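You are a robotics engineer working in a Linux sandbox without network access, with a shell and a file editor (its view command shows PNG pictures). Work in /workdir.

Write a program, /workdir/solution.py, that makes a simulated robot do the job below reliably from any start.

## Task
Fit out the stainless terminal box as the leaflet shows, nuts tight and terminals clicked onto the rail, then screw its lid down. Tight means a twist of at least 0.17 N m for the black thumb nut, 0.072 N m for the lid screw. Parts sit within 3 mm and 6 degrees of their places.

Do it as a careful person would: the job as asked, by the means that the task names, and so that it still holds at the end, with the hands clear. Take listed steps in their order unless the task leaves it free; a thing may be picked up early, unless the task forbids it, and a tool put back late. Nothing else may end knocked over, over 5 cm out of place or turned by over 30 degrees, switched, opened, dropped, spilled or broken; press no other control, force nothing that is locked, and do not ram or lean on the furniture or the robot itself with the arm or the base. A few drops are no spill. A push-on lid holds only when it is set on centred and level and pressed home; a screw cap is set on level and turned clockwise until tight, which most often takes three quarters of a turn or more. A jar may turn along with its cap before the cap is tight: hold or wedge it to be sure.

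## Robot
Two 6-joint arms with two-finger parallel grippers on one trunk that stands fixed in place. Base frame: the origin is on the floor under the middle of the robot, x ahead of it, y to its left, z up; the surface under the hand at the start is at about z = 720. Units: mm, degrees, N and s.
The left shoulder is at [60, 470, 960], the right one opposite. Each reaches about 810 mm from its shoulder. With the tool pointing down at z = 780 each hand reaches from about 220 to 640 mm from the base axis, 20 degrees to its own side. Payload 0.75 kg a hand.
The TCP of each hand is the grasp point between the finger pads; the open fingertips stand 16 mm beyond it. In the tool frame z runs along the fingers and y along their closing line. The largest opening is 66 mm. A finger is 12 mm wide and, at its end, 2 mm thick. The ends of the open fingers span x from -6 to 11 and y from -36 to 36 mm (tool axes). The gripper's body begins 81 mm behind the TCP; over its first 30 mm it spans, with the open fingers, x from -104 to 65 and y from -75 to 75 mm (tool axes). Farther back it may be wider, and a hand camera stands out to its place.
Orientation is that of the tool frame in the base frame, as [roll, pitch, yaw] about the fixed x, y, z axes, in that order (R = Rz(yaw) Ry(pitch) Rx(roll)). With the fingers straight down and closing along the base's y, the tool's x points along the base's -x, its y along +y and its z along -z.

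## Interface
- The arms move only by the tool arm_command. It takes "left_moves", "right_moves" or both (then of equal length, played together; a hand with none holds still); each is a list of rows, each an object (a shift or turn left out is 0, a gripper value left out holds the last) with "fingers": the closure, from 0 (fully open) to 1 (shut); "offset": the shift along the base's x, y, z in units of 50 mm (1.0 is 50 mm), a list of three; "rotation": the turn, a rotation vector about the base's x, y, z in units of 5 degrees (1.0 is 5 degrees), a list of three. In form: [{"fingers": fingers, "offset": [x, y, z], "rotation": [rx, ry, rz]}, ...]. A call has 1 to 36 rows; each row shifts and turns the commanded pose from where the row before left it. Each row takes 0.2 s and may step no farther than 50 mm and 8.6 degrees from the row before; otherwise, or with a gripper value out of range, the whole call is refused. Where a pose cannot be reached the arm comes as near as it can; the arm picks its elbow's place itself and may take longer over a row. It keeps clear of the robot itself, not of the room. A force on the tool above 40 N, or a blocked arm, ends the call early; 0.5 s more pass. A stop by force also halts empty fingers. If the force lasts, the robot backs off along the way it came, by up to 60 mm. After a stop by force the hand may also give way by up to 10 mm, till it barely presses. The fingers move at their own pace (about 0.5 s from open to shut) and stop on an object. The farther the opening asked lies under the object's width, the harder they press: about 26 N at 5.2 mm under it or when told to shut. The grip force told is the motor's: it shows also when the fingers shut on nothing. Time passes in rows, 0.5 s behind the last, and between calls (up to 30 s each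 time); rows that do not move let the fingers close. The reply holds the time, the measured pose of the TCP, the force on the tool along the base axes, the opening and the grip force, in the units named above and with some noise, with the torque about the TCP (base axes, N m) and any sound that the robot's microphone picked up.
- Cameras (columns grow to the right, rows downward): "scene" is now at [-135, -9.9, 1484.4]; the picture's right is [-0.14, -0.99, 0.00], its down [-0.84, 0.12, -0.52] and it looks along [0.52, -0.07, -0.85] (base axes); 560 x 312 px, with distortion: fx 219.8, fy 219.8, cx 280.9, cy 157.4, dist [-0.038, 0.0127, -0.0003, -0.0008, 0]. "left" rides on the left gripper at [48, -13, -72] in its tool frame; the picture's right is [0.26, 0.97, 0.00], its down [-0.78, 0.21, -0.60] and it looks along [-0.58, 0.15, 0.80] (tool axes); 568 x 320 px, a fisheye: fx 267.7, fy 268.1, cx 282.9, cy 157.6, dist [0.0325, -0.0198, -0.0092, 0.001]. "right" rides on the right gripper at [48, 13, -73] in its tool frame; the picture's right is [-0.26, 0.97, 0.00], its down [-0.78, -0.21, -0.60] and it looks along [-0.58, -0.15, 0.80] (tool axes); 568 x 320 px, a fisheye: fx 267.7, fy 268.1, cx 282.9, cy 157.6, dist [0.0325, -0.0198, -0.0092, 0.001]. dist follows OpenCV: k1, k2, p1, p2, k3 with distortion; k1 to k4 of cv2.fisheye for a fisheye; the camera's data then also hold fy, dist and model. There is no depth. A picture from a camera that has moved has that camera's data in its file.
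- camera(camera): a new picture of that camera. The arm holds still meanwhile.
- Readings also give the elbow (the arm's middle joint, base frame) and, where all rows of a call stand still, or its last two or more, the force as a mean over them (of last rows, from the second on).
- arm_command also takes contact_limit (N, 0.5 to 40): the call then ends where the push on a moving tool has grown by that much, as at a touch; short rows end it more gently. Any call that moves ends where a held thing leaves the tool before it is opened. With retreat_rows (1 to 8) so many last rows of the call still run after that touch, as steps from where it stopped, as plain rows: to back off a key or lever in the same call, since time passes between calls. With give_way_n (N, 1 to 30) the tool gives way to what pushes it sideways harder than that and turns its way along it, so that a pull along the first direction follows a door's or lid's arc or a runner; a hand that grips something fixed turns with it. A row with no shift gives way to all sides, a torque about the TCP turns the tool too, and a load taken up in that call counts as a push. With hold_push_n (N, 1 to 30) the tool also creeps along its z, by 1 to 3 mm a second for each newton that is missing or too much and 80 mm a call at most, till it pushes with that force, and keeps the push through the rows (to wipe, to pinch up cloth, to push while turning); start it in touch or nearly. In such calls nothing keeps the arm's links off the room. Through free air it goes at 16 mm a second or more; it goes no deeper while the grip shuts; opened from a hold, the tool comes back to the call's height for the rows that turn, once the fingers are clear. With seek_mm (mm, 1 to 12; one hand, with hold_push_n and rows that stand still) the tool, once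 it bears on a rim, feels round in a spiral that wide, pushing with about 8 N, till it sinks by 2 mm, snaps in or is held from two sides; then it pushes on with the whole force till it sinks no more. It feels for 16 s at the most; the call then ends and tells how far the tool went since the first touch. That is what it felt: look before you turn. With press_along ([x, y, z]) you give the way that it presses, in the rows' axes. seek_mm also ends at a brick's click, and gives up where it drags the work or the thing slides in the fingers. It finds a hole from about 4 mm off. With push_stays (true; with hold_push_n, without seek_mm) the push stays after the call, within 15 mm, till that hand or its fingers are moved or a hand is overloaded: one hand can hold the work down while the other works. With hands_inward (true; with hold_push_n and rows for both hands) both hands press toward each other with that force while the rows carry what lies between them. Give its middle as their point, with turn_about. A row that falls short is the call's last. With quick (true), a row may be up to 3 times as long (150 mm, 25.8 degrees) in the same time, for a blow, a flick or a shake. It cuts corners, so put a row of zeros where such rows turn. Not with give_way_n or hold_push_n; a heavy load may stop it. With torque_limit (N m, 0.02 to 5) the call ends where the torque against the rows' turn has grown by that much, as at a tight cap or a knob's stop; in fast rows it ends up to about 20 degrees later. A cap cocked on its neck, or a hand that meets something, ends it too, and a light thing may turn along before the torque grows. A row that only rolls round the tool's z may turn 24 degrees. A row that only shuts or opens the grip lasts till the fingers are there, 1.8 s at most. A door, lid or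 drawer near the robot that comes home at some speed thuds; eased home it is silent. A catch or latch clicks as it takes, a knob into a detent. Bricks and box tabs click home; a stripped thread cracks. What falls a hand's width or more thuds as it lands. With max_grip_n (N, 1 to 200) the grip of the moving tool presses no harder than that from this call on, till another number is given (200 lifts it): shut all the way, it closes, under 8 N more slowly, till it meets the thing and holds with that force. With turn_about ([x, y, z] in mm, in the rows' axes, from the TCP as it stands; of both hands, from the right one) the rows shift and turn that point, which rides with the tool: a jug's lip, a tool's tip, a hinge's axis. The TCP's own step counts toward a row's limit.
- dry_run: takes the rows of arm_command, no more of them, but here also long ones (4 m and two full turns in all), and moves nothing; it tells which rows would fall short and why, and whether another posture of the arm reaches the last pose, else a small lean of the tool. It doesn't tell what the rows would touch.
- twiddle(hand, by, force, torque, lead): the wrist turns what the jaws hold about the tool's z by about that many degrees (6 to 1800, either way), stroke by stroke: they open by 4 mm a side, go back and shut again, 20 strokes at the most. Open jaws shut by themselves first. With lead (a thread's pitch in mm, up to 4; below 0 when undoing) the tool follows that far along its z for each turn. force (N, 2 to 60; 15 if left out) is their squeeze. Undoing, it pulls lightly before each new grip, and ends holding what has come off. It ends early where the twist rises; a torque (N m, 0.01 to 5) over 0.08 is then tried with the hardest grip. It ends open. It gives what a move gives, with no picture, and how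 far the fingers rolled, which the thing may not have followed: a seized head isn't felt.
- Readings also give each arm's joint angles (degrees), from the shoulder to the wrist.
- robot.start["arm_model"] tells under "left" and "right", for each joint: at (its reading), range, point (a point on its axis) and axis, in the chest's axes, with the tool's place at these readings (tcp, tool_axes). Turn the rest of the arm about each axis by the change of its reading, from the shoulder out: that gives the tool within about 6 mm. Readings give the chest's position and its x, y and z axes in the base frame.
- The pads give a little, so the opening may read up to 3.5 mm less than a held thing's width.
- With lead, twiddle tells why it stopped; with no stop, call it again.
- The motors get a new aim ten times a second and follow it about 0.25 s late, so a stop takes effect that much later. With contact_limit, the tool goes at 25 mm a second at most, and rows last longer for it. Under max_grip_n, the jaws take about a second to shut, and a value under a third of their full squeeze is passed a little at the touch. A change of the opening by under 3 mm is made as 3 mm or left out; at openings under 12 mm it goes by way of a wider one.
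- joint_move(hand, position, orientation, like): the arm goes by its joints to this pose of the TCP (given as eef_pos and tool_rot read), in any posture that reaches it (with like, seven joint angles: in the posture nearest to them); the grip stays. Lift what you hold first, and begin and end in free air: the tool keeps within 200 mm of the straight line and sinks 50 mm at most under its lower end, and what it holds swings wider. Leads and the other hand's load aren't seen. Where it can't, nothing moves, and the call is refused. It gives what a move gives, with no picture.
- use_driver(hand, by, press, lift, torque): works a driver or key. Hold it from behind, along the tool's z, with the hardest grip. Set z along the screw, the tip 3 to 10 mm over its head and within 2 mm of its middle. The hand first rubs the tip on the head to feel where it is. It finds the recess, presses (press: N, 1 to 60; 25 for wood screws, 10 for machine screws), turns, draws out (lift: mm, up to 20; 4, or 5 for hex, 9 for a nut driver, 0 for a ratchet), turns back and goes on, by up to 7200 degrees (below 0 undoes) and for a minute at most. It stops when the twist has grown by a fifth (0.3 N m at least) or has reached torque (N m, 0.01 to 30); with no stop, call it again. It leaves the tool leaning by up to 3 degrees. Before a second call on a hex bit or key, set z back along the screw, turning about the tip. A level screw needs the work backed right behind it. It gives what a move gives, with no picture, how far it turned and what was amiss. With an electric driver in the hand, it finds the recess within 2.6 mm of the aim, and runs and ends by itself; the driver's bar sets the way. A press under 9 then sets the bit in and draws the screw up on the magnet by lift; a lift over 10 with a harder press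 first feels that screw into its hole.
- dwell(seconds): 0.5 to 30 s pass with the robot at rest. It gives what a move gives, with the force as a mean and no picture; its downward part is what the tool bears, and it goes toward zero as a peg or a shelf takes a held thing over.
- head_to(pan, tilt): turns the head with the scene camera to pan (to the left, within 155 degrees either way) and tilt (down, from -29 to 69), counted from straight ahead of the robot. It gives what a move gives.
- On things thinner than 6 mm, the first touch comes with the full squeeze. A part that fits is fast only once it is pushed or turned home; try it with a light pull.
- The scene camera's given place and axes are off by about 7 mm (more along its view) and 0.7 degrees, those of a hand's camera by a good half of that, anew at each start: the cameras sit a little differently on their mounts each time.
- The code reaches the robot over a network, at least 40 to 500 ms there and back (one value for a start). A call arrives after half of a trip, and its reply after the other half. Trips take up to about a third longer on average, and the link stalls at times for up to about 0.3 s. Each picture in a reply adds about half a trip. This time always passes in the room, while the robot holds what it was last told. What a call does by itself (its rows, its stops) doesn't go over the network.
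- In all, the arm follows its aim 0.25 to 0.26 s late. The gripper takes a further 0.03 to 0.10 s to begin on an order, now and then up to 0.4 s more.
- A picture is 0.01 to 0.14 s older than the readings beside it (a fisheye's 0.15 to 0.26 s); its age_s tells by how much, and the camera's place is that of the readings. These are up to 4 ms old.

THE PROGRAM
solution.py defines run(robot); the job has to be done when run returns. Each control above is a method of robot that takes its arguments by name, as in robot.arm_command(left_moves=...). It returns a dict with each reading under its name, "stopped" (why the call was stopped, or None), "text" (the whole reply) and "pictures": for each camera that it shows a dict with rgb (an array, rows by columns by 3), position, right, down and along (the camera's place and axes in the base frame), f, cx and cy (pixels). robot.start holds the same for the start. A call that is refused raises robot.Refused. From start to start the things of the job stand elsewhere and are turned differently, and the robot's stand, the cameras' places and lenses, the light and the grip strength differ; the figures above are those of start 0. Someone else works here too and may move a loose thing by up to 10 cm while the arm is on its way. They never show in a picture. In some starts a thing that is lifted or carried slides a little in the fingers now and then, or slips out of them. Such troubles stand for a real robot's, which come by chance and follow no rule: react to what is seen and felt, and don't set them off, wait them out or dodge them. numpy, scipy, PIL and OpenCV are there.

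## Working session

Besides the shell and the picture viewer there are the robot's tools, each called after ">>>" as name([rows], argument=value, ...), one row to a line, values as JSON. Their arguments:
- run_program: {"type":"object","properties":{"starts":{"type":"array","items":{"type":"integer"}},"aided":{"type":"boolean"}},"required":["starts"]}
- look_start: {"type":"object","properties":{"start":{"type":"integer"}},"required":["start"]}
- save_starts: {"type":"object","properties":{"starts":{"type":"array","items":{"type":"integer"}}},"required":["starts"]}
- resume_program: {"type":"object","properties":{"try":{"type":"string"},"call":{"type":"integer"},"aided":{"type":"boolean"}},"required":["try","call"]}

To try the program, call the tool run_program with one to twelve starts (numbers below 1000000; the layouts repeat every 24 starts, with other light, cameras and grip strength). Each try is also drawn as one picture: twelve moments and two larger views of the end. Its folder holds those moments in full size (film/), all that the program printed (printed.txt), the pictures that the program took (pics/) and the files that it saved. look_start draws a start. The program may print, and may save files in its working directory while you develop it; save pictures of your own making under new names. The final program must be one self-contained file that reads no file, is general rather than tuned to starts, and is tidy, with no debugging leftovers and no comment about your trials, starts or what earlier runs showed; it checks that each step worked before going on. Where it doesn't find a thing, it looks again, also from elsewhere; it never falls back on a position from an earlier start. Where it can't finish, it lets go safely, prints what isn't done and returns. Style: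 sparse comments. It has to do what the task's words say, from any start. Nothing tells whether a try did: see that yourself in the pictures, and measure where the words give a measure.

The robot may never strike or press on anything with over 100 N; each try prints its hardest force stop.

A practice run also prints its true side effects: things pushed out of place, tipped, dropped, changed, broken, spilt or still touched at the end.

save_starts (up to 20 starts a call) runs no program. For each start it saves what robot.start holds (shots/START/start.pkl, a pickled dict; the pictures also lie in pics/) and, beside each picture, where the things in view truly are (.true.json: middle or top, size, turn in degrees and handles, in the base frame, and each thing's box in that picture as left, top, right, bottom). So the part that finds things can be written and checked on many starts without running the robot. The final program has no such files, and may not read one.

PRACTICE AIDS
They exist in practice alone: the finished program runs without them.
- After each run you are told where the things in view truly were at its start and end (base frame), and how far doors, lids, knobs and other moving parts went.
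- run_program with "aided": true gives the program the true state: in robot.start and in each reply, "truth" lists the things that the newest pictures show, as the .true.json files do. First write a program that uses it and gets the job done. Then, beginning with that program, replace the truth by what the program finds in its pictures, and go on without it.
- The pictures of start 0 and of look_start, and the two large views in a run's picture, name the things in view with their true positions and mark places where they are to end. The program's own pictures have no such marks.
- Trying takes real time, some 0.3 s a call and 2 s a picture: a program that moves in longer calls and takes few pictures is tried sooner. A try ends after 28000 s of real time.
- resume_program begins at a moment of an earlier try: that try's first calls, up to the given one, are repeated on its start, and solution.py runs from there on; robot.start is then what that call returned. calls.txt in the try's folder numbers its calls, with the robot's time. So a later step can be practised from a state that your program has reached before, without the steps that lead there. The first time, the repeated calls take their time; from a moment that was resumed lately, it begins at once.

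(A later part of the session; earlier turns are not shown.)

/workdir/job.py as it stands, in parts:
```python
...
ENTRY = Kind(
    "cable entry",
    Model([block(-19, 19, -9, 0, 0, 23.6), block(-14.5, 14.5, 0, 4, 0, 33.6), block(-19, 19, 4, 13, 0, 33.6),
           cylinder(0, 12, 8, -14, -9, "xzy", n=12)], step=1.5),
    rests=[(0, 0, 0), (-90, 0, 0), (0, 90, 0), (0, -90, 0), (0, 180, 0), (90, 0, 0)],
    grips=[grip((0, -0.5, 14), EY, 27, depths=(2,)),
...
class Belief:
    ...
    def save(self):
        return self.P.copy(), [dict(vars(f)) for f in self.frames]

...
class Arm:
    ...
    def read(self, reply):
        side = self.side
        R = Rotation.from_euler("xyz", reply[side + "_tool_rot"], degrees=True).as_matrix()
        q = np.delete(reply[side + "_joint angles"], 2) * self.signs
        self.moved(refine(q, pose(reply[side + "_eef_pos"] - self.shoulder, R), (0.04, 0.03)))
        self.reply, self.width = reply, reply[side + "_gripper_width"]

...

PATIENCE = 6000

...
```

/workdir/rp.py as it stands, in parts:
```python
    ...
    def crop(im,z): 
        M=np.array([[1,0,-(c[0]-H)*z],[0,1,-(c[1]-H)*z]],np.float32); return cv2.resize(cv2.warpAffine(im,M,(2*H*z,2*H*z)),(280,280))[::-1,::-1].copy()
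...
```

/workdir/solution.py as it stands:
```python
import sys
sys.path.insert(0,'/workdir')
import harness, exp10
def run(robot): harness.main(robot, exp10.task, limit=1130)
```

```bash
cd /workdir && cat smoke.py | head -90; for d in runs/023_start*/; do echo $d $(tail -1 $d/calls.txt | cut -c1-40) $(stat -c %y $d/printed.txt $d/calls.txt | cut -c12-19) first=$(ls -tr --time-style=+%T -l $d/pics | sed -n 2p | awk '{print $6}') last=$(ls -t --time-style=+%T -l $d/pics | sed -n 2p | awk '{print $6}'); done
```

```text
# runs the whole flow on an ideal arm, without pictures
from p1 import *
import collections
W=[None]; S=pickle.load(open('screws.pkl','rb')); VERB=os.environ.get('V')
def send(a,aims,openings,**k):
    aims=np.array(aims)
    if not np.isfinite(aims).all(): raise Trouble('out of reach')
    a.rows(aims,openings); a.opening=openings[-1]; a.aim=aims[-1]; q=a.aim-a.sag(a.aim); q=a.aim-a.sag(q); d=q-a.q
    a.joints.set(a.q+np.sign(d)*np.maximum(np.abs(d)-a.lag[:,1],0)*(np.abs(d)>0)); a.width=max(a.opening,W[0] or 0) if a.opening==0 else a.opening
    if a.held is not None and a.held.kind is TERMINAL and B.pressing: a.sounds+='snap'
    if 'torque_limit' in k: raise Trouble('torque')
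job.resemblance=lambda *a:1; Arm.send=send; Arm.anchor=lambda a:setattr(a,'anchored',True); Arm.learn=lambda *a:None
class Dry(Job):
    pressing=False
    def glance(s,*a): pass
    def gauge(s,a): pass
    def snap(s,a): return None
    def discover(s,*a): pass
    class view:
        silhouette=staticmethod(lambda *a:np.ones(1))
    def look(s,arm,first=(),*a,**k): return collections.defaultdict(lambda:True,{t:True for t in s.things})
    def pick(s,t,m): W[0]=m.grasp.width; VERB and print('   pick',t,t.middle().round(),m.arm.side,round(m.cost),m.grasp.square,m.final); return Job.pick(s,t,m)
    def screw_down(s,f,l,g,*a): W[0]=g[0].width; Job.screw_down(s,f,l,g,1,*a[1:])
    def press(s,*a): s.pressing=True; Job.press(s,*a); s.pressing=False
    def survey(s): pass
    def drag(s,t):
        Job.drag(s,t); print('  dragged',t); s.locate([t])
    def locate(s,c,n=1):
        for t in c:
            if t.parent is None and t.last_seen is not None: t.reset(s.world,shift(*(t.last_seen-apply(s.was,t.model.middle))[:2])@s.was,spread(0,0)); t.last_seen=None
        if not any(t.parent for t in c): raise Trouble('none '+str(c[0]))
    def sweep(s,t,l):
        was=t.pose(); p=t.middle(); Job.sweep(s,t,l); s.was=was; VERB and print('   time',time.time()-t0); print('  swept',t,p.round(),t.last_seen); s.locate([t])
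    def free_up(s,t,*a): s.was=t.pose(); Job.free_up(s,t,*a)
    def check(s,*a): pass
    def set_down(s,a,p):
        t=a.held; f=t.forget; t.forget=lambda:None; Job.set_down(s,a,p); del t.forget
for s in map(int,sys.argv[1:]):
    B=staged(s,Dry); B.robot.Refused=KeyError; t0=time.time(); x,y=BOXES[s]
    real=[T for T in (SCREW.nearest_rest(B.box.pose()@T) for T in S.get(s,[])) if min(u.model.depth(apply(inv(u.pose()),T[None,:3,3]))[0] for u in B.known())>7]
    for t,T in zip(B.screws,real): t.reset(B.world,T,spread(0,0))
    for t,(dx,dy,a) in zip(B.screws[len(real):4],((120,-240,10),(125,-290,100),(40,-230,200),(40,-300,300),(130,-200,50))): t.reset(B.world,shift(x+dx,y+dy,TABLE)@spin(z=a)@SCREW.rests[0],spread(0,0))
    for a in B.arms: a.joints.set(a.home.copy()); a.aim=a.q+a.sag(a.q)
    if os.environ.get('FREE'): B.free_screws(); print(s,time.time()-t0); continue
    B.work(); print(s,time.time()-t0,flush=True)
runs/023_start100/ 1168 2677.2 s arm_command 03:52:25 00:00:00 first=00:00:00 last=00:00:00
runs/023_start103/ 1583 3828.7 s arm_command 04:22:27 00:00:00 first=00:00:00 last=00:00:00
runs/023_start105/ 1612 3617.2 s arm_command 04:24:16 00:00:00 first=00:00:00 last=00:00:00
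runs/023_start107/ 1465 3120.1 s arm_command 04:12:25 00:00:00 first=00:00:00 last=00:00:00
runs/023_start108/ 1556 3495.7 s arm_command 04:21:19 00:00:00 first=00:00:00 last=00:00:00
runs/023_start110/ 1657 3202.4 s arm_command 04:18:01 00:00:00 first=00:00:00 last=00:00:00
runs/023_start113/ 271 736.1 s arm_command 03:11:00 00:00:00 first=00:00:00 last=00:00:00
runs/023_start114/ 1528 3702.8 s arm_command 04:19:04 00:00:00 first=00:00:00 last=00:00:00
runs/023_start116/ 1625 3522.2 s arm_command 04:23:19 00:00:00 first=00:00:00 last=00:00:00
runs/023_start119/ 1890 4464.0 s arm_command 04:38:04 00:00:00 first=00:00:00 last=00:00:00
runs/023_start97/ 463 1142.1 s arm_command 03:18:49 00:00:00 first=00:00:00 last=00:00:00
runs/023_start99/ 1880 4047.0 s arm_command 04:30:51 00:00:00 first=00:00:00 last=00:00:00
```

```bash
cd /workdir && sed -i 's/Job.screw_down(s,f,l,g,1,\*a\[1:\])/Job.screw_down(s,f,l,g,(0.5,1.5),*a[1:])/' smoke.py && sed -i 's/^PATIENCE = 6000/PATIENCE = 5600/' src/j_job.py && sh build.sh && timeout 150 python smoke.py 14 2>&1 | tail -8; cp job.py solution.py; cp -r src src_025; python -c "
import ast,sys
ast.parse(open('solution.py').read()); import solution; print(solution.run, solution.PATIENCE, len(solution.ENTRY.rests))"; pgrep -af python | head
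```

```text
  dragged mounting plate
The box is fitted out and closed.
14 93.86079263687134
<function run at 0x7f29b18dbc40> 5600 6
```

>>> run_program(starts=[144,146,149,150,152,154,157,159,160,163,165,166], aided=false)

```text
start 144: the program ran to its end; ended at 3192 s after 1569 calls; force stops 0; side effects: none; picture: runs/025_start144/film.png
truly, at the start (base frame, mm): mounting plate middle [332.0, 290.0, 730.0], turned -96.0 degrees; terminal rail middle [292.0, -21.0, 737.0], turned -120.0 degrees; cable entry middle [613.0, 12.0, 737.0], turned 84.0 degrees; cable entry middle [597.0, -160.0, 737.0], turned -101.0 degrees; stainless lid middle [546.0, 254.0, 738.0], turned -92.0 degrees; black thumb nut middle [231.0, -281.0, 734.0], turned 161.0 degrees; black thumb nut middle [469.0, -269.0, 734.0], turned -42.0 degrees; green terminal middle [439.0, -349.0, 726.0], turned 27.0 degrees; grey terminal middle [281.0, -165.0, 726.0], turned 86.0 degrees; grey terminal middle [299.0, -256.0, 726.0], turned -145.0 degrees; grey terminal middle [212.0, -548.0, 726.0], turned -169.0 degrees; blue terminal middle [380.0, -258.0, 726.0], turned 166.0 degrees; blue terminal middle [325.0, -349.0, 726.0], turned -151.0 degrees; fuse terminal middle [488.0, -517.0, 726.0], turned -72.0 degrees; green terminal middle [343.0, -435.0, 726.0], turned 135.0 degrees; end stop middle [283.0, -523.0, 726.0], turned 142.0 degrees
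truly, at the end (base frame, mm): cable entry middle [388.0, -94.0, 777.0], turned -90.0 degrees; cable entry middle [389.0, -4.0, 777.0], turned -90.0 degrees; stainless lid middle [464.0, -49.0, 804.0], turned -90.0 degrees; lid screw middle [528.0, 58.0, 790.0], turned 53.0 degrees; lid screw middle [402.0, 59.0, 790.0], turned 31.0 degrees; lid screw middle [527.0, -158.0, 790.0], turned -88.0 degrees; lid screw middle [401.0, -157.0, 790.0], turned 38.0 degrees; yellow cross screwdriver middle [470.0, -434.0, 828.0], turned 4.0 degrees
the fingers missed the cable entry
The box is fitted out and closed.

start 146: the program ran to its end; ended at 3569 s after 1534 calls; force stops 1, the hardest at 40 N; side effects: none; picture: runs/025_start146/film.png
truly, at the start (base frame, mm): mounting plate middle [290.0, 179.0, 730.0], turned -92.0 degrees; terminal rail middle [304.0, -32.0, 737.0], turned -92.0 degrees; cable entry middle [599.0, -470.0, 737.0], turned 5.0 degrees; cable entry middle [287.0, -244.0, 737.0], turned 171.0 degrees; stainless lid middle [571.0, 264.0, 738.0], turned 160.0 degrees; black thumb nut middle [275.0, -296.0, 734.0], turned -85.0 degrees; black thumb nut middle [240.0, -568.0, 734.0], turned 50.0 degrees; green terminal middle [373.0, -559.0, 726.0], turned 146.0 degrees; grey terminal middle [573.0, -295.0, 726.0], turned -40.0 degrees; grey terminal middle [357.0, -293.0, 726.0], turned 4.0 degrees; grey terminal middle [624.0, -370.0, 726.0], turned -41.0 degrees; blue terminal middle [284.0, -378.0, 726.0], turned -106.0 degrees; blue terminal middle [366.0, -375.0, 726.0], turned 81.0 degrees; fuse terminal middle [561.0, -533.0, 726.0], turned 124.0 degrees; green terminal middle [283.0, -507.0, 726.0], turned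 169.0 degrees; end stop middle [220.0, -235.0, 726.0], turned -42.0 degrees
truly, at the end (base frame, mm): cable entry middle [339.0, -55.0, 777.0], turned -89.0 degrees; cable entry middle [340.0, -145.0, 777.0], turned -90.0 degrees; stainless lid middle [415.0, -100.0, 804.0], turned 90.0 degrees; lid screw middle [477.0, 8.0, 790.0], turned 137.0 degrees; yellow cross screwdriver middle [420.0, -484.0, 828.0], turned 4.0 degrees
the rail cannot be brought to its place
the rail cannot be brought to its place
stopped in row 1 (left hand): the force on the tool passed its limit at 40 N (the readings are from after the stop); the commanded pose is now the measured one
The box is fitted out and closed.

start 149: the program ran to its end; ended at 1330 s after 790 calls; force stops 8, the hardest at 53 N; side effects: none; picture: runs/025_start149/film.png
truly, at the start (base frame, mm): mounting plate middle [368.0, 368.0, 730.0], turned -100.0 degrees; terminal rail middle [340.0, 148.0, 737.0], turned -61.0 degrees; cable entry middle [293.0, -16.0, 737.0], turned 122.0 degrees; cable entry middle [406.0, -151.0, 737.0], turned -178.0 degrees; stainless lid middle [582.0, 433.0, 738.0], turned 76.0 degrees; black thumb nut middle [449.0, 217.0, 734.0], turned -16.0 degrees; black thumb nut middle [404.0, -92.0, 734.0], turned -95.0 degrees; green terminal middle [392.0, -34.0, 726.0], turned -16.0 degrees; grey terminal middle [433.0, -206.0, 726.0], turned -86.0 degrees; grey terminal middle [660.0, -214.0, 726.0], turned 127.0 degrees; grey terminal middle [442.0, -466.0, 726.0], turned 102.0 degrees; blue terminal middle [555.0, -435.0, 726.0], turned -127.0 degrees; blue terminal middle [329.0, -130.0, 726.0], turned -133.0 degrees; fuse terminal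 middle [313.0, -258.0, 726.0], turned 62.0 degrees; green terminal middle [419.0, -284.0, 726.0], turned 83.0 degrees; end stop middle [518.0, -261.0, 726.0], turned -24.0 degrees
truly, at the end (base frame, mm): mounting plate middle [509.0, 54.0, 747.0], turned -86.0 degrees; terminal rail middle [509.0, 52.0, 757.0], turned -86.0 degrees; cable entry middle [293.0, -16.0, 737.0], turned 122.0 degrees; cable entry middle [406.0, -151.0, 737.0], turned -178.0 degrees; stainless lid middle [582.0, 433.0, 738.0], turned 76.0 degrees; black thumb nut middle [504.0, 129.0, 761.0], turned 167.0 degrees; black thumb nut middle [513.0, -24.0, 751.0], turned -145.0 degrees; green terminal middle [392.0, -34.0, 726.0], turned -16.0 degrees; grey terminal middle [433.0, -206.0, 726.0], turned -86.0 degrees; grey terminal middle [660.0, -214.0, 726.0], turned 127.0 degrees; grey terminal middle [442.0, -466.0, 726.0], turned 102.0 degrees; blue terminal middle [555.0, -435.0, 726.0], turned -127.0 degrees; blue terminal middle [329.0, -130.0, 726.0], turned -133.0 degrees; fuse terminal middle [313.0, -258.0, 726.0], turned 62.0 degrees; green terminal middle [419.0, -284.0, 726.0], turned 83.0 degrees; end stop middle [518.0, -261.0, 726.0], turned -24.0 degrees
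stopped in row 3 (left hand): the force on the tool passed its limit at 51 N (the readings are from after the stop); the commanded pose is now the measured one
stopped in row 4 (left hand): the force on the tool passed its limit at 41 N (the readings are from after the stop); the commanded pose is now the measured one
stopped in row 5 (left hand): the force on the tool passed its limit at 46 N (the readings are from after the stop); the commanded pose is now the measured one
stopped in row 5 (left hand): the force on the tool passed its limit at 40 N (the readings are from after the stop); the commanded pose is now the measured one
stopped in row 6 (left hand): the force on the tool passed its limit at 44 N (the readings are from after the stop); the commanded pose is now the measured one
stopped in row 5 (left hand): the force on the tool passed its limit at 40 N (the readings are from after the stop); the commanded pose is now the measured one
stopped in row 3 (left hand): the force on the tool passed its limit at 47 N (the readings are from after the stop); the commanded pose is now the measured one
stopped in row 3 (left hand): the force on the tool passed its limit at 53 N (the readings are from after the stop); the commanded pose is now the measured one
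Not done: thumb nut 2, terminal 1 (green), terminal 2 (grey), terminal 3 (grey), terminal 4 (grey), terminal 5 (blue), terminal 6 (blue), terminal 7 (red), terminal 8 (green), terminal 9 (white), cable entry 1, cable entry 2, the lid, lid screw 1, lid screw 2, lid screw 3, lid screw 4, tightening lid screw 1, tightening lid screw 2, tightening lid screw 3, tightening lid screw 4

start 150: the program ran to its end; ended at 5789 s after 2267 calls; force stops 0; side effects: none; picture: runs/025_start150/film.png
truly, at the start (base frame, mm): mounting plate middle [298.0, 338.0, 730.0], turned -76.0 degrees; terminal rail middle [244.0, 96.0, 737.0], turned -85.0 degrees; cable entry middle [528.0, -357.0, 737.0], turned 81.0 degrees; cable entry middle [338.0, -76.0, 737.0], turned 106.0 degrees; stainless lid middle [499.0, 373.0, 738.0], turned 102.0 degrees; black thumb nut middle [232.0, -248.0, 734.0], turned 99.0 degrees; black thumb nut middle [336.0, 57.0, 734.0], turned -121.0 degrees; green terminal middle [330.0, -19.0, 726.0], turned 88.0 degrees; grey terminal middle [381.0, -251.0, 726.0], turned 74.0 degrees; grey terminal middle [609.0, -134.0, 726.0], turned 161.0 degrees; grey terminal middle [238.0, -53.0, 726.0], turned -151.0 degrees; blue terminal middle [471.0, -137.0, 726.0], turned 131.0 degrees; blue terminal middle [380.0, -346.0, 726.0], turned 132.0 degrees; fuse terminal middle [437.0, -439.0, 726.0], turned -163.0 degrees; green terminal middle [268.0, -415.0, 726.0], turned 103.0 degrees; end stop middle [371.0, -162.0, 726.0], turned -118.0 degrees
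truly, at the end (base frame, mm): cable entry middle [389.0, 5.0, 777.0], turned -90.0 degrees; cable entry middle [389.0, 94.0, 777.0], turned -90.0 degrees; stainless lid middle [464.0, 50.0, 804.0], turned 90.0 degrees; lid screw middle [527.0, -59.0, 793.0], turned -60.0 degrees; lid screw middle [401.0, -59.0, 793.0], turned 167.0 degrees; yellow cross screwdriver middle [470.0, -334.0, 828.0], turned 4.0 degrees
the grey terminal does not click onto the rail
stopped in row 15 (left hand): the held thing left the tool; the commanded pose is now the measured one
the lid screw lies badly in the fingers
the fingers missed the lid screw
the fingers missed the lid screw
the fingers missed the lid screw
no lid screw is to be seen
no lid screw is to be seen
no lid screw is to be seen
no lid screw is to be seen
no lid screw is to be seen
no lid screw is to be seen
no lid screw is to be seen
Not done: lid screw 4, tightening lid screw 1, tightening lid screw 2, tightening lid screw 3, tightening lid screw 4

start 152: the program ran to its end; ended at 3268 s after 1709 calls; force stops 0; side effects: none; picture: runs/025_start152/film.png
truly, at the start (base frame, mm): mounting plate middle [321.0, 251.0, 730.0], turned 117.0 degrees; terminal rail middle [293.0, 32.0, 737.0], turned 52.0 degrees; cable entry middle [583.0, -91.0, 737.0], turned -104.0 degrees; cable entry middle [253.0, -437.0, 737.0], turned -98.0 degrees; stainless lid middle [532.0, 227.0, 738.0], turned -103.0 degrees; black thumb nut middle [291.0, -135.0, 734.0], turned -82.0 degrees; black thumb nut middle [282.0, -198.0, 734.0], turned -88.0 degrees; green terminal middle [371.0, -353.0, 726.0], turned 152.0 degrees; grey terminal middle [336.0, -573.0, 726.0], turned 148.0 degrees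; grey terminal middle [473.0, -332.0, 726.0], turned -25.0 degrees; grey terminal middle [321.0, -459.0, 726.0], turned -50.0 degrees; blue terminal middle [479.0, -243.0, 726.0], turned -17.0 degrees; blue terminal middle [255.0, -549.0, 726.0], turned 132.0 degrees; fuse terminal middle [275.0, -306.0, 726.0], turned 51.0 degrees; green terminal middle [475.0, -507.0, 726.0], turned 149.0 degrees; end stop middle [362.0, -208.0, 726.0], turned -102.0 degrees
truly, at the end (base frame, mm): cable entry middle [389.0, -95.0, 777.0], turned -90.0 degrees; cable entry middle [390.0, -5.0, 777.0], turned -90.0 degrees; stainless lid middle [465.0, -50.0, 804.0], turned -90.0 degrees; lid screw middle [529.0, 57.0, 790.0], turned -160.0 degrees; lid screw middle [403.0, 58.0, 790.0], turned 37.0 degrees; yellow cross screwdriver middle [470.0, -434.0, 828.0], turned 4.0 degrees
the lid screw does not go in
The box is fitted out and closed.

start 154: the program ran to its end; ended at 2235 s after 707 calls; force stops 0; side effects: none; picture: runs/025_start154/film.png
truly, at the start (base frame, mm): mounting plate middle [365.0, 317.0, 730.0], turned -61.0 degrees; terminal rail middle [314.0, 101.0, 737.0], turned -113.0 degrees; cable entry middle [239.0, -308.0, 737.0], turned -66.0 degrees; cable entry middle [621.0, -209.0, 737.0], turned -49.0 degrees; stainless lid middle [620.0, 422.0, 738.0], turned -163.0 degrees; black thumb nut middle [243.0, -186.0, 734.0], turned 4.0 degrees; black thumb nut middle [331.0, -33.0, 734.0], turned -80.0 degrees; green terminal middle [336.0, -401.0, 726.0], turned -119.0 degrees; grey terminal middle [456.0, -457.0, 726.0], turned 128.0 degrees; grey terminal middle [543.0, -341.0, 726.0], turned 89.0 degrees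; grey terminal middle [303.0, -294.0, 726.0], turned -103.0 degrees; blue terminal middle [379.0, -263.0, 726.0], turned 112.0 degrees; blue terminal middle [365.0, -121.0, 726.0], turned 174.0 degrees; fuse terminal middle [301.0, -220.0, 726.0], turned 50.0 degrees; green terminal middle [372.0, -336.0, 726.0], turned 103.0 degrees; end stop middle [596.0, -25.0, 726.0], turned 146.0 degrees
truly, at the end (base frame, mm): mounting plate middle [489.0, 48.0, 753.0], turned -90.0 degrees; terminal rail middle [314.0, 101.0, 737.0], turned -113.0 degrees; cable entry middle [239.0, -308.0, 737.0], turned -66.0 degrees; cable entry middle [621.0, -209.0, 737.0], turned -49.0 degrees; stainless lid middle [620.0, 422.0, 738.0], turned -163.0 degrees; black thumb nut middle [243.0, -186.0, 734.0], turned 4.0 degrees; black thumb nut middle [331.0, -33.0, 734.0], turned -80.0 degrees; green terminal middle [336.0, -401.0, 726.0], turned -119.0 degrees; grey terminal middle [456.0, -457.0, 726.0], turned 128.0 degrees; grey terminal middle [543.0, -341.0, 726.0], turned 89.0 degrees; grey terminal middle [303.0, -294.0, 726.0], turned -103.0 degrees; blue terminal middle [379.0, -263.0, 726.0], turned 112.0 degrees; blue terminal middle [365.0, -121.0, 726.0], turned 174.0 degrees; fuse terminal middle [301.0, -220.0, 726.0], turned 50.0 degrees; green terminal middle [372.0, -336.0, 726.0], turned 103.0 degrees; end stop middle [596.0, -25.0, 726.0], turned 146.0 degrees
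stopped in row 5 (left hand): the held thing left the tool; the commanded pose is now the measured one
no mounting plate is to be seen
no mounting plate is to be seen
no mounting plate is to be seen
no mounting plate is to be seen
no mounting plate is to be seen
no mounting plate is to be seen
no mounting plate is to be seen
Not done: the mounting plate, the rail, thumb nut 1, thumb nut 2, terminal 1 (green), terminal 2 (grey), terminal 3 (grey), terminal 4 (grey), terminal 5 (blue), terminal 6 (blue), terminal 7 (red), terminal 8 (green), terminal 9 (white), cable entry 1, cable entry 2, the lid, lid screw 1, lid screw 2, lid screw 3, lid screw 4, tightening lid screw 1, tightening lid screw 2, tightening lid screw 3, tightening lid screw 4

start 157: the program ran to its end; ended at 1700 s after 1078 calls; force stops 0; side effects: none; picture: runs/025_start157/film.png
truly, at the start (base frame, mm): mounting plate middle [394.0, 260.0, 730.0], turned 65.0 degrees; terminal rail middle [380.0, 32.0, 737.0], turned -100.0 degrees; cable entry middle [382.0, -436.0, 737.0], turned 57.0 degrees; cable entry middle [426.0, -591.0, 737.0], turned -155.0 degrees; stainless lid middle [585.0, 316.0, 738.0], turned 92.0 degrees; black thumb nut middle [640.0, -264.0, 734.0], turned 71.0 degrees; black thumb nut middle [432.0, -161.0, 734.0], turned 27.0 degrees; green terminal middle [565.0, -326.0, 726.0], turned 3.0 degrees; grey terminal middle [567.0, -257.0, 726.0], turned 82.0 degrees; grey terminal middle [713.0, -306.0, 726.0], turned -100.0 degrees; grey terminal middle [418.0, -321.0, 726.0], turned 150.0 degrees; blue terminal middle [445.0, -106.0, 726.0], turned -77.0 degrees; blue terminal middle [457.0, -409.0, 726.0], turned 71.0 degrees; fuse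 terminal middle [627.0, -537.0, 726.0], turned 164.0 degrees; green terminal middle [460.0, -522.0, 726.0], turned 103.0 degrees; end stop middle [546.0, -638.0, 726.0], turned -88.0 degrees
truly, at the end (base frame, mm): mounting plate middle [564.0, -101.0, 739.0], turned -90.0 degrees; terminal rail middle [564.0, -101.0, 749.0], turned -90.0 degrees; cable entry middle [382.0, -436.0, 737.0], turned 57.0 degrees; cable entry middle [426.0, -591.0, 737.0], turned -155.0 degrees; stainless lid middle [585.0, 316.0, 738.0], turned 92.0 degrees; black thumb nut middle [564.0, -24.0, 748.0], turned 43.0 degrees; black thumb nut middle [432.0, -161.0, 734.0], turned 27.0 degrees; green terminal middle [565.0, -326.0, 726.0], turned 3.0 degrees; grey terminal middle [567.0, -257.0, 726.0], turned 82.0 degrees; grey terminal middle [713.0, -306.0, 726.0], turned -100.0 degrees; grey terminal middle [418.0, -321.0, 726.0], turned 150.0 degrees; blue terminal middle [445.0, -106.0, 726.0], turned -77.0 degrees; blue terminal middle [457.0, -409.0, 726.0], turned 71.0 degrees; fuse terminal middle [627.0, -537.0, 726.0], turned 164.0 degrees; green terminal middle [460.0, -522.0, 726.0], turned 103.0 degrees; end stop middle [546.0, -638.0, 726.0], turned -88.0 degrees
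the fingers do not get hold of the thumb nut
the fingers do not get hold of the thumb nut
the fingers do not get hold of the thumb nut
the fingers do not get hold of the thumb nut
the fingers do not get hold of the thumb nut
the fingers do not get hold of the thumb nut
the fingers do not get hold of the thumb nut
the fingers do not get hold of the thumb nut
Not done: thumb nut 1, thumb nut 2, terminal 1 (green), terminal 2 (grey), terminal 3 (grey), terminal 4 (grey), terminal 5 (blue), terminal 6 (blue), terminal 7 (red), terminal 8 (green), terminal 9 (white), cable entry 1, cable entry 2, the lid, lid screw 1, lid screw 2, lid screw 3, lid screw 4, tightening lid screw 1, tightening lid screw 2, tightening lid screw 3, tightening lid screw 4

start 159: the program ran to its end; ended at 3680 s after 2004 calls; force stops 0; side effects: none; picture: runs/025_start159/film.png
truly, at the start (base frame, mm): mounting plate middle [376.0, 267.0, 730.0], turned -87.0 degrees; terminal rail middle [308.0, -20.0, 737.0], turned -100.0 degrees; cable entry middle [389.0, -153.0, 737.0], turned -136.0 degrees; cable entry middle [650.0, -237.0, 737.0], turned 44.0 degrees; stainless lid middle [674.0, 280.0, 738.0], turned -27.0 degrees; black thumb nut middle [400.0, 61.0, 734.0], turned 68.0 degrees; black thumb nut middle [492.0, -249.0, 734.0], turned 176.0 degrees; green terminal middle [390.0, -423.0, 726.0], turned -88.0 degrees; grey terminal middle [306.0, -268.0, 726.0], turned -75.0 degrees; grey terminal middle [416.0, -527.0, 726.0], turned 45.0 degrees; grey terminal middle [348.0, -341.0, 726.0], turned 66.0 degrees; blue terminal middle [323.0, -588.0, 726.0], turned 161.0 degrees; blue terminal middle [561.0, -261.0, 726.0], turned 110.0 degrees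; fuse terminal middle [517.0, -338.0, 726.0], turned -178.0 degrees; green terminal middle [310.0, -165.0, 726.0], turned 82.0 degrees; end stop middle [706.0, -466.0, 726.0], turned -73.0 degrees
truly, at the end (base frame, mm): cable entry middle [440.0, -55.0, 777.0], turned -90.0 degrees; cable entry middle [439.0, -145.0, 777.0], turned -90.0 degrees; stainless lid middle [515.0, -100.0, 804.0], turned -90.0 degrees; lid screw middle [452.0, 8.0, 790.0], turned 133.0 degrees; lid screw middle [578.0, -208.0, 790.0], turned 120.0 degrees; yellow cross screwdriver middle [520.0, -484.0, 828.0], turned 4.0 degrees
the fingers do not get hold of the lid screw
the fingers do not get hold of the lid screw
the fingers do not get hold of the lid screw
the fingers do not get hold of the lid screw
the fingers do not get hold of the lid screw
The box is fitted out and closed.

start 160: the program ran to its end; ended at 3119 s after 1523 calls; force stops 0; side effects: none; picture: runs/025_start160/film.png
truly, at the start (base frame, mm): mounting plate middle [323.0, 436.0, 730.0], turned -64.0 degrees; terminal rail middle [192.0, 139.0, 737.0], turned -89.0 degrees; cable entry middle [563.0, 133.0, 737.0], turned -37.0 degrees; cable entry middle [298.0, -100.0, 737.0], turned -102.0 degrees; stainless lid middle [569.0, 421.0, 738.0], turned 3.0 degrees; black thumb nut middle [413.0, 273.0, 734.0], turned -109.0 degrees; black thumb nut middle [470.0, -390.0, 734.0], turned 114.0 degrees; green terminal middle [210.0, -218.0, 726.0], turned -57.0 degrees; grey terminal middle [366.0, -175.0, 726.0], turned 124.0 degrees; grey terminal middle [403.0, -85.0, 726.0], turned 14.0 degrees; grey terminal middle [334.0, -341.0, 726.0], turned 177.0 degrees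; blue terminal middle [261.0, 137.0, 726.0], turned 86.0 degrees; blue terminal middle [672.0, -231.0, 726.0], turned 105.0 degrees; fuse terminal middle [340.0, -440.0, 726.0], turned -56.0 degrees; green terminal middle [453.0, -188.0, 726.0], turned 169.0 degrees; end stop middle [283.0, -164.0, 726.0], turned 96.0 degrees
truly, at the end (base frame, mm): cable entry middle [338.0, 55.0, 777.0], turned -90.0 degrees; cable entry middle [339.0, 144.0, 777.0], turned -90.0 degrees; stainless lid middle [414.0, 100.0, 804.0], turned -90.0 degrees; lid screw middle [478.0, -9.0, 790.0], turned -120.0 degrees; lid screw middle [352.0, 207.0, 790.0], turned -95.0 degrees; lid screw middle [478.0, 207.0, 790.0], turned 8.0 degrees
stopped in row 6 (left hand): the held thing left the tool; the commanded pose is now the measured one
the fingers missed the grey terminal
The box is fitted out and closed.

start 163: the program ran to its end; ended at 3228 s after 1685 calls; force stops 0; side effects: none; picture: runs/025_start163/film.png
truly, at the start (base frame, mm): mounting plate middle [303.0, 251.0, 730.0], turned -91.0 degrees; terminal rail middle [293.0, -1.0, 737.0], turned -102.0 degrees; cable entry middle [328.0, -266.0, 737.0], turned 52.0 degrees; cable entry middle [252.0, -434.0, 737.0], turned -133.0 degrees; stainless lid middle [518.0, 349.0, 738.0], turned -108.0 degrees; black thumb nut middle [333.0, -179.0, 734.0], turned 3.0 degrees; black thumb nut middle [399.0, -257.0, 734.0], turned 40.0 degrees; green terminal middle [490.0, -292.0, 726.0], turned 67.0 degrees; grey terminal middle [392.0, -454.0, 726.0], turned -32.0 degrees; grey terminal middle [427.0, -164.0, 726.0], turned -59.0 degrees; grey terminal middle [330.0, -353.0,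 726.0], turned -178.0 degrees; blue terminal middle [596.0, -99.0, 726.0], turned 156.0 degrees; blue terminal middle [592.0, -417.0, 726.0], turned 31.0 degrees; fuse terminal middle [254.0, -278.0, 726.0], turned 93.0 degrees; green terminal middle [588.0, -286.0, 726.0], turned -161.0 degrees; end stop middle [315.0, -534.0, 726.0], turned -141.0 degrees
truly, at the end (base frame, mm): cable entry middle [389.0, 46.0, 777.0], turned -90.0 degrees; cable entry middle [388.0, -44.0, 777.0], turned -90.0 degrees; stainless lid middle [465.0, 1.0, 804.0], turned -90.0 degrees; lid screw middle [528.0, 108.0, 790.0], turned 66.0 degrees; lid screw middle [527.0, -108.0, 790.0], turned -110.0 degrees; lid screw middle [401.0, -107.0, 790.0], turned -5.0 degrees; lid screw middle [402.0, 109.0, 790.0], turned 174.0 degrees; yellow cross screwdriver middle [470.0, -384.0, 828.0], turned 4.0 degrees
stopped in row 34 (right hand): the held thing left the tool; the commanded pose is now the measured one
The box is fitted out and closed.

start 165: the program ran to its end; ended at 3541 s after 1687 calls; force stops 0; side effects: none; picture: runs/025_start165/film.png
truly, at the start (base frame, mm): mounting plate middle [410.0, 220.0, 730.0], turned -3.0 degrees; terminal rail middle [350.0, 36.0, 737.0], turned 97.0 degrees; cable entry middle [622.0, -182.0, 737.0], turned 97.0 degrees; cable entry middle [654.0, -307.0, 737.0], turned 103.0 degrees; stainless lid middle [632.0, 341.0, 738.0], turned 91.0 degrees; black thumb nut middle [423.0, 134.0, 734.0], turned 172.0 degrees; black thumb nut middle [355.0, -276.0, 734.0], turned 48.0 degrees; green terminal middle [705.0, -399.0, 726.0], turned -55.0 degrees; grey terminal middle [338.0, -164.0, 726.0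], turned -118.0 degrees; grey terminal middle [438.0, -408.0, 726.0], turned -26.0 degrees; grey terminal middle [399.0, -156.0, 726.0], turned 175.0 degrees; blue terminal middle [296.0, -496.0, 726.0], turned 96.0 degrees; blue terminal middle [388.0, -592.0, 726.0], turned 154.0 degrees; fuse terminal middle [479.0, -499.0, 726.0], turned 49.0 degrees; green terminal middle [320.0, -338.0, 726.0], turned 40.0 degrees; end stop middle [473.0, -235.0, 726.0], turned -121.0 degrees
truly, at the end (base frame, mm): cable entry middle [439.0, -5.0, 777.0], turned -90.0 degrees; cable entry middle [439.0, -95.0, 777.0], turned -90.0 degrees; stainless lid middle [515.0, -50.0, 804.0], turned 90.0 degrees; lid screw middle [452.0, 58.0, 790.0], turned 164.0 degrees; lid screw middle [578.0, 57.0, 790.0], turned 56.0 degrees; yellow cross screwdriver middle [520.0, -434.0, 828.0], turned 4.0 degrees
the grey terminal does not click onto the rail
The box is fitted out and closed.

start 166: the program ran to its end; ended at 2922 s after 1369 calls; force stops 0; side effects: none; picture: runs/025_start166/film.png
truly, at the start (base frame, mm): mounting plate middle [249.0, 375.0, 730.0], turned 102.0 degrees; terminal rail middle [246.0, 121.0, 737.0], turned -129.0 degrees; cable entry middle [557.0, -213.0, 737.0], turned 152.0 degrees; cable entry middle [204.0, -431.0, 737.0], turned -92.0 degrees; stainless lid middle [460.0, 337.0, 738.0], turned 64.0 degrees; black thumb nut middle [295.0, -24.0, 734.0], turned 73.0 degrees; green terminal middle [311.0, -218.0, 726.0], turned -5.0 degrees; grey terminal middle [276.0, -384.0, 726.0], turned -17.0 degrees; grey terminal middle [571.0, -374.0, 726.0], turned -72.0 degrees; grey terminal middle [218.0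, -496.0, 726.0], turned -48.0 degrees; blue terminal middle [302.0, -306.0, 726.0], turned -56.0 degrees; blue terminal middle [379.0, -270.0, 726.0], turned 179.0 degrees; fuse terminal middle [224.0, -311.0, 726.0], turned -49.0 degrees; green terminal middle [488.0, -458.0, 726.0], turned -89.0 degrees; end stop middle [204.0, -45.0, 726.0], turned -82.0 degrees; lid screw middle [416.0, -156.0, 723.0], turned -9.0 degrees
truly, at the end (base frame, mm): cable entry middle [339.0, 44.0, 777.0], turned -90.0 degrees; cable entry middle [340.0, -46.0, 777.0], turned -90.0 degrees; stainless lid middle [415.0, 0.0, 804.0], turned -90.0 degrees; lid screw middle [352.0, 108.0, 790.0], turned 12.0 degrees; lid screw middle [478.0, 108.0, 790.0], turned 64.0 degrees; lid screw middle [352.0, -108.0, 790.0], turned -27.0 degrees; yellow cross screwdriver middle [420.0, -384.0, 828.0], turned 4.0 degrees
stopped in row 22 (right hand): the held thing left the tool; the commanded pose is now the measured one
The box is fitted out and closed.
```

```bash
cd /workdir && cmp job.py solution.py && echo same && python - <<'E'
from PIL import Image, ImageDraw
import glob
for s in (149,144): print(Image.open(f'runs/025_start{s}/film.png').size, sorted(glob.glob(f'runs/025_start{s}/film/*'))[-4:])
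def sheet(starts,name,cols):
    ims=[]
    for s in starts:
        im=Image.open(f'runs/025_start{s}/film.png').convert('RGB'); w,h=im.size
        im=im.crop((0,int(h*0.58),w,h)); im=im.resize((980,int(im.size[1]*980/w))); ImageDraw.Draw(im).text((4,4),str(s),fill='red'); ims.append(im)
    w,h=ims[0].size; S=Image.new('RGB',(w*cols,h*((len(ims)+cols-1)//cols)))
    for i,im in enumerate(ims): S.paste(im,(w*(i%cols),h*(i//cols)))
    S.save(name)
sheet((149,150,154,157),'end_failed.png',2); sheet((144,146,152,159,160,163,165,166),'end_done.png',2)
E
for s in 146 160 163 166 150 154; do echo == $s; cat runs/025_start$s/printed.txt | cut -c1-110 | uniq; done; tail -3 runs/025_start159/calls.txt | cut -c1-150
```

```text
same
(1280, 1000) ['runs/025_start149/film/08_854s.png', 'runs/025_start149/film/09_1000s.png', 'runs/025_start149/film/10_1168s.png', 'runs/025_start149/film/11_1330s.png']
(1280, 1000) ['runs/025_start144/film/08_1633s.png', 'runs/025_start144/film/09_2018s.png', 'runs/025_start144/film/10_2618s.png', 'runs/025_start144/film/11_3192s.png']
== 146
the rail cannot be brought to its place
stopped in row 1 (left hand): the force on the tool passed its limit at 40 N (the readings are from after the 
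The box is fitted out and closed.
== 160
stopped in row 6 (left hand): the held thing left the tool; the commanded pose is now the measured one
the fingers missed the grey terminal
The box is fitted out and closed.
== 163
stopped in row 34 (right hand): the held thing left the tool; the commanded pose is now the measured one
The box is fitted out and closed.
== 166
stopped in row 22 (right hand): the held thing left the tool; the commanded pose is now the measured one
The box is fitted out and closed.
== 150
the grey terminal does not click onto the rail
stopped in row 15 (left hand): the held thing left the tool; the commanded pose is now the measured one
the lid screw lies badly in the fingers
the fingers missed the lid screw
no lid screw is to be seen
Not done: lid screw 4, tightening lid screw 1, tightening lid screw 2, tightening lid screw 3, tightening lid 
== 154
stopped in row 5 (left hand): the held thing left the tool; the commanded pose is now the measured one
no mounting plate is to be seen
Not done: the mounting plate, the rail, thumb nut 1, thumb nut 2, terminal 1 (green), terminal 2 (grey), termi
2002 3673.0 s arm_command
2003 3674.6 s arm_command
2004 3680.0 s arm_command
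```

View /workdir/end_failed.png

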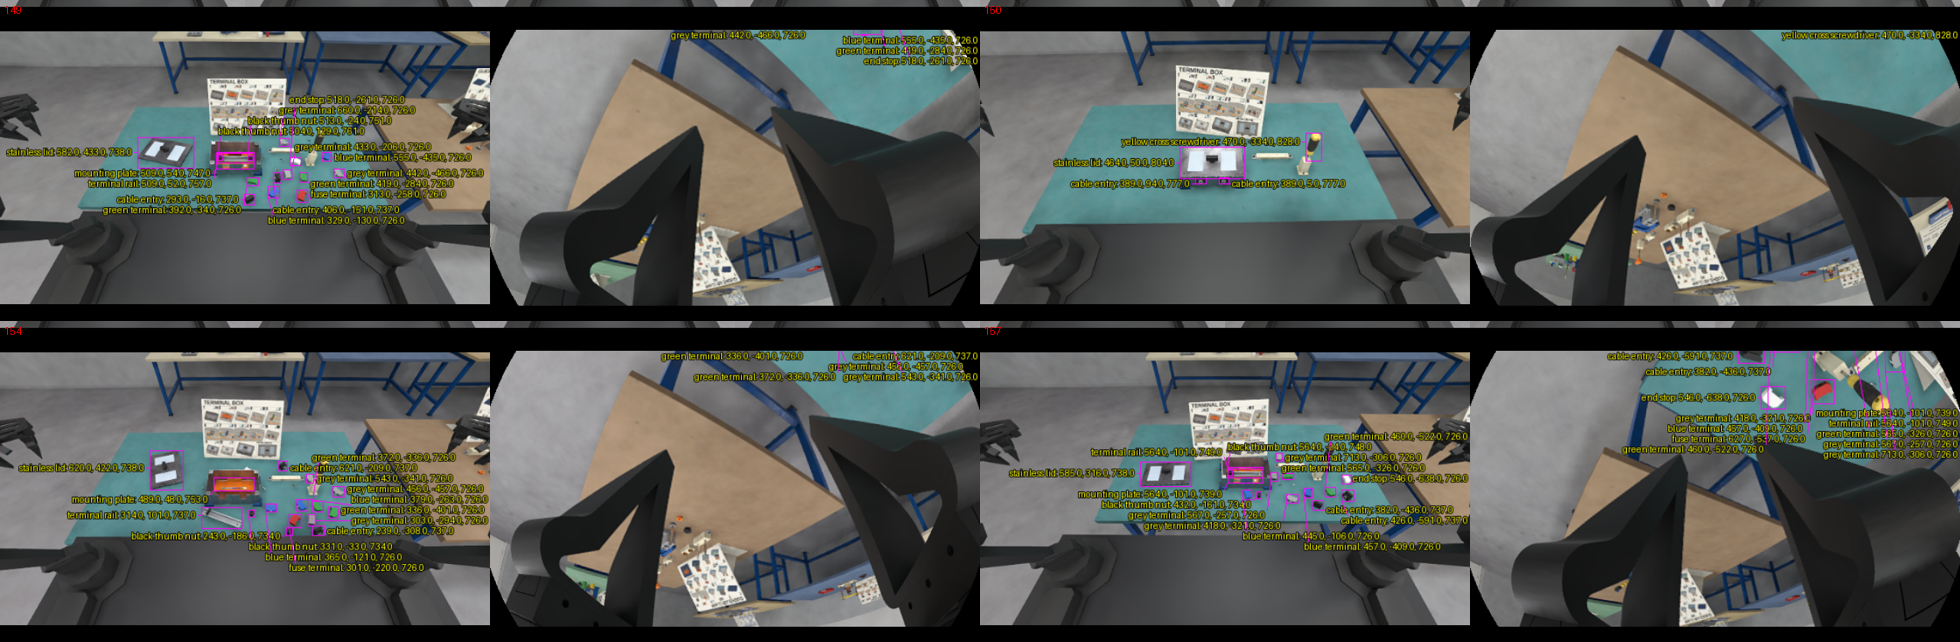

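View /workdir/end_done.png

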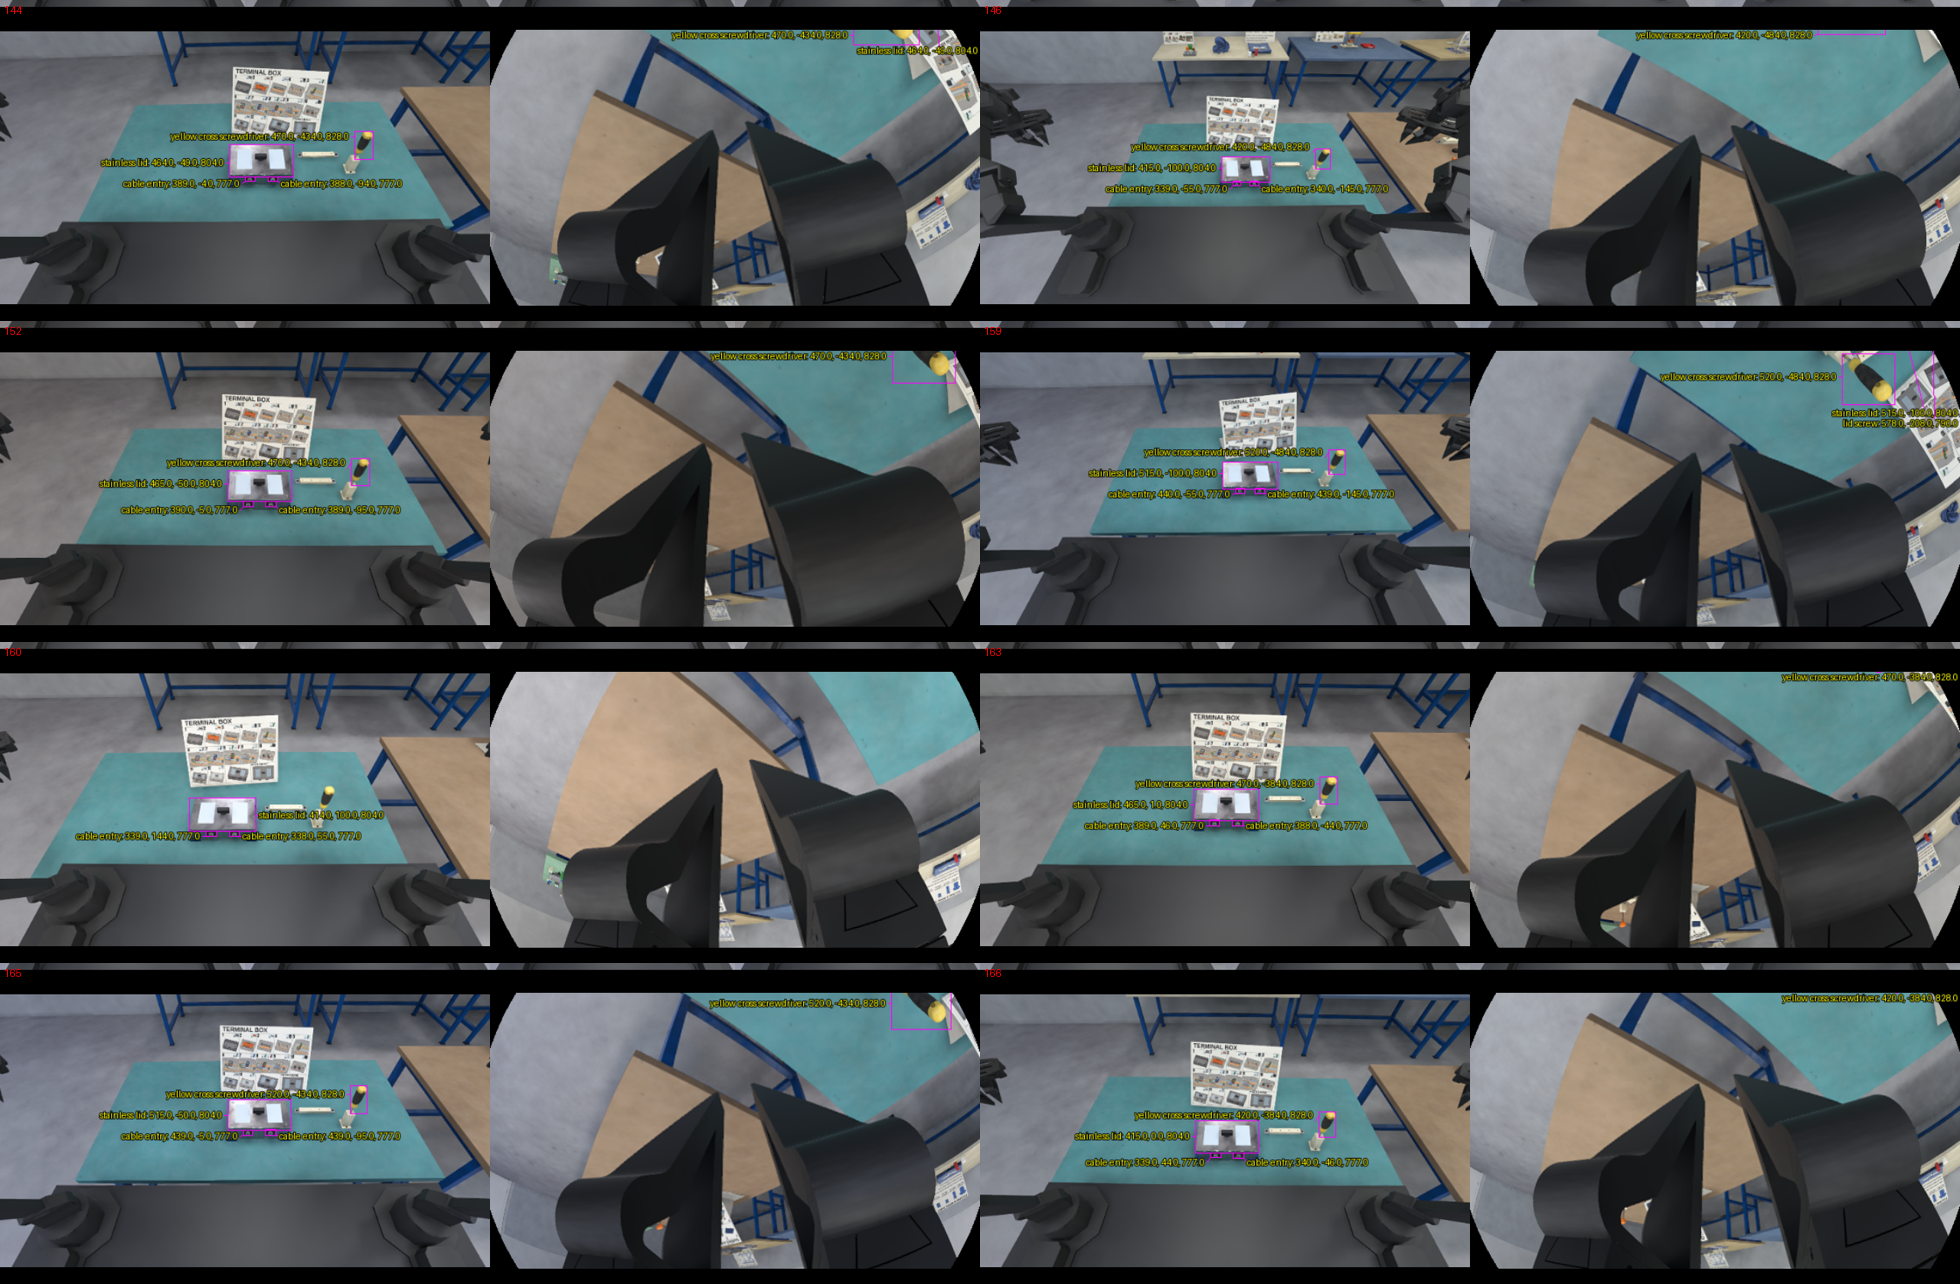

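```bash
cd /workdir && python - <<'E'
from PIL import Image, ImageDraw
import glob,os
p=sorted(f for f in glob.glob('runs/025_start149/pics/*.png')+glob.glob('runs/025_start149/pics/*.jpg') if 'scene' not in f)
print(len(p),p[:2],p[-1:])
pick=p[-36::3] if len(p)>=36 else p
S=Image.new('RGB',(568*3,320*4))
for i,f in enumerate(pick[:12]):
    im=Image.open(f).convert('RGB').resize((568,320)); ImageDraw.Draw(im).text((4,4),os.path.basename(f),fill='red'); S.paste(im,(568*(i%3),320*(i//3)))
S.save('s149.png')
E
```

```text
41 ['runs/025_start149/pics/000_left.png', 'runs/025_start149/pics/000_right.png'] ['runs/025_start149/pics/841_left.png']
```

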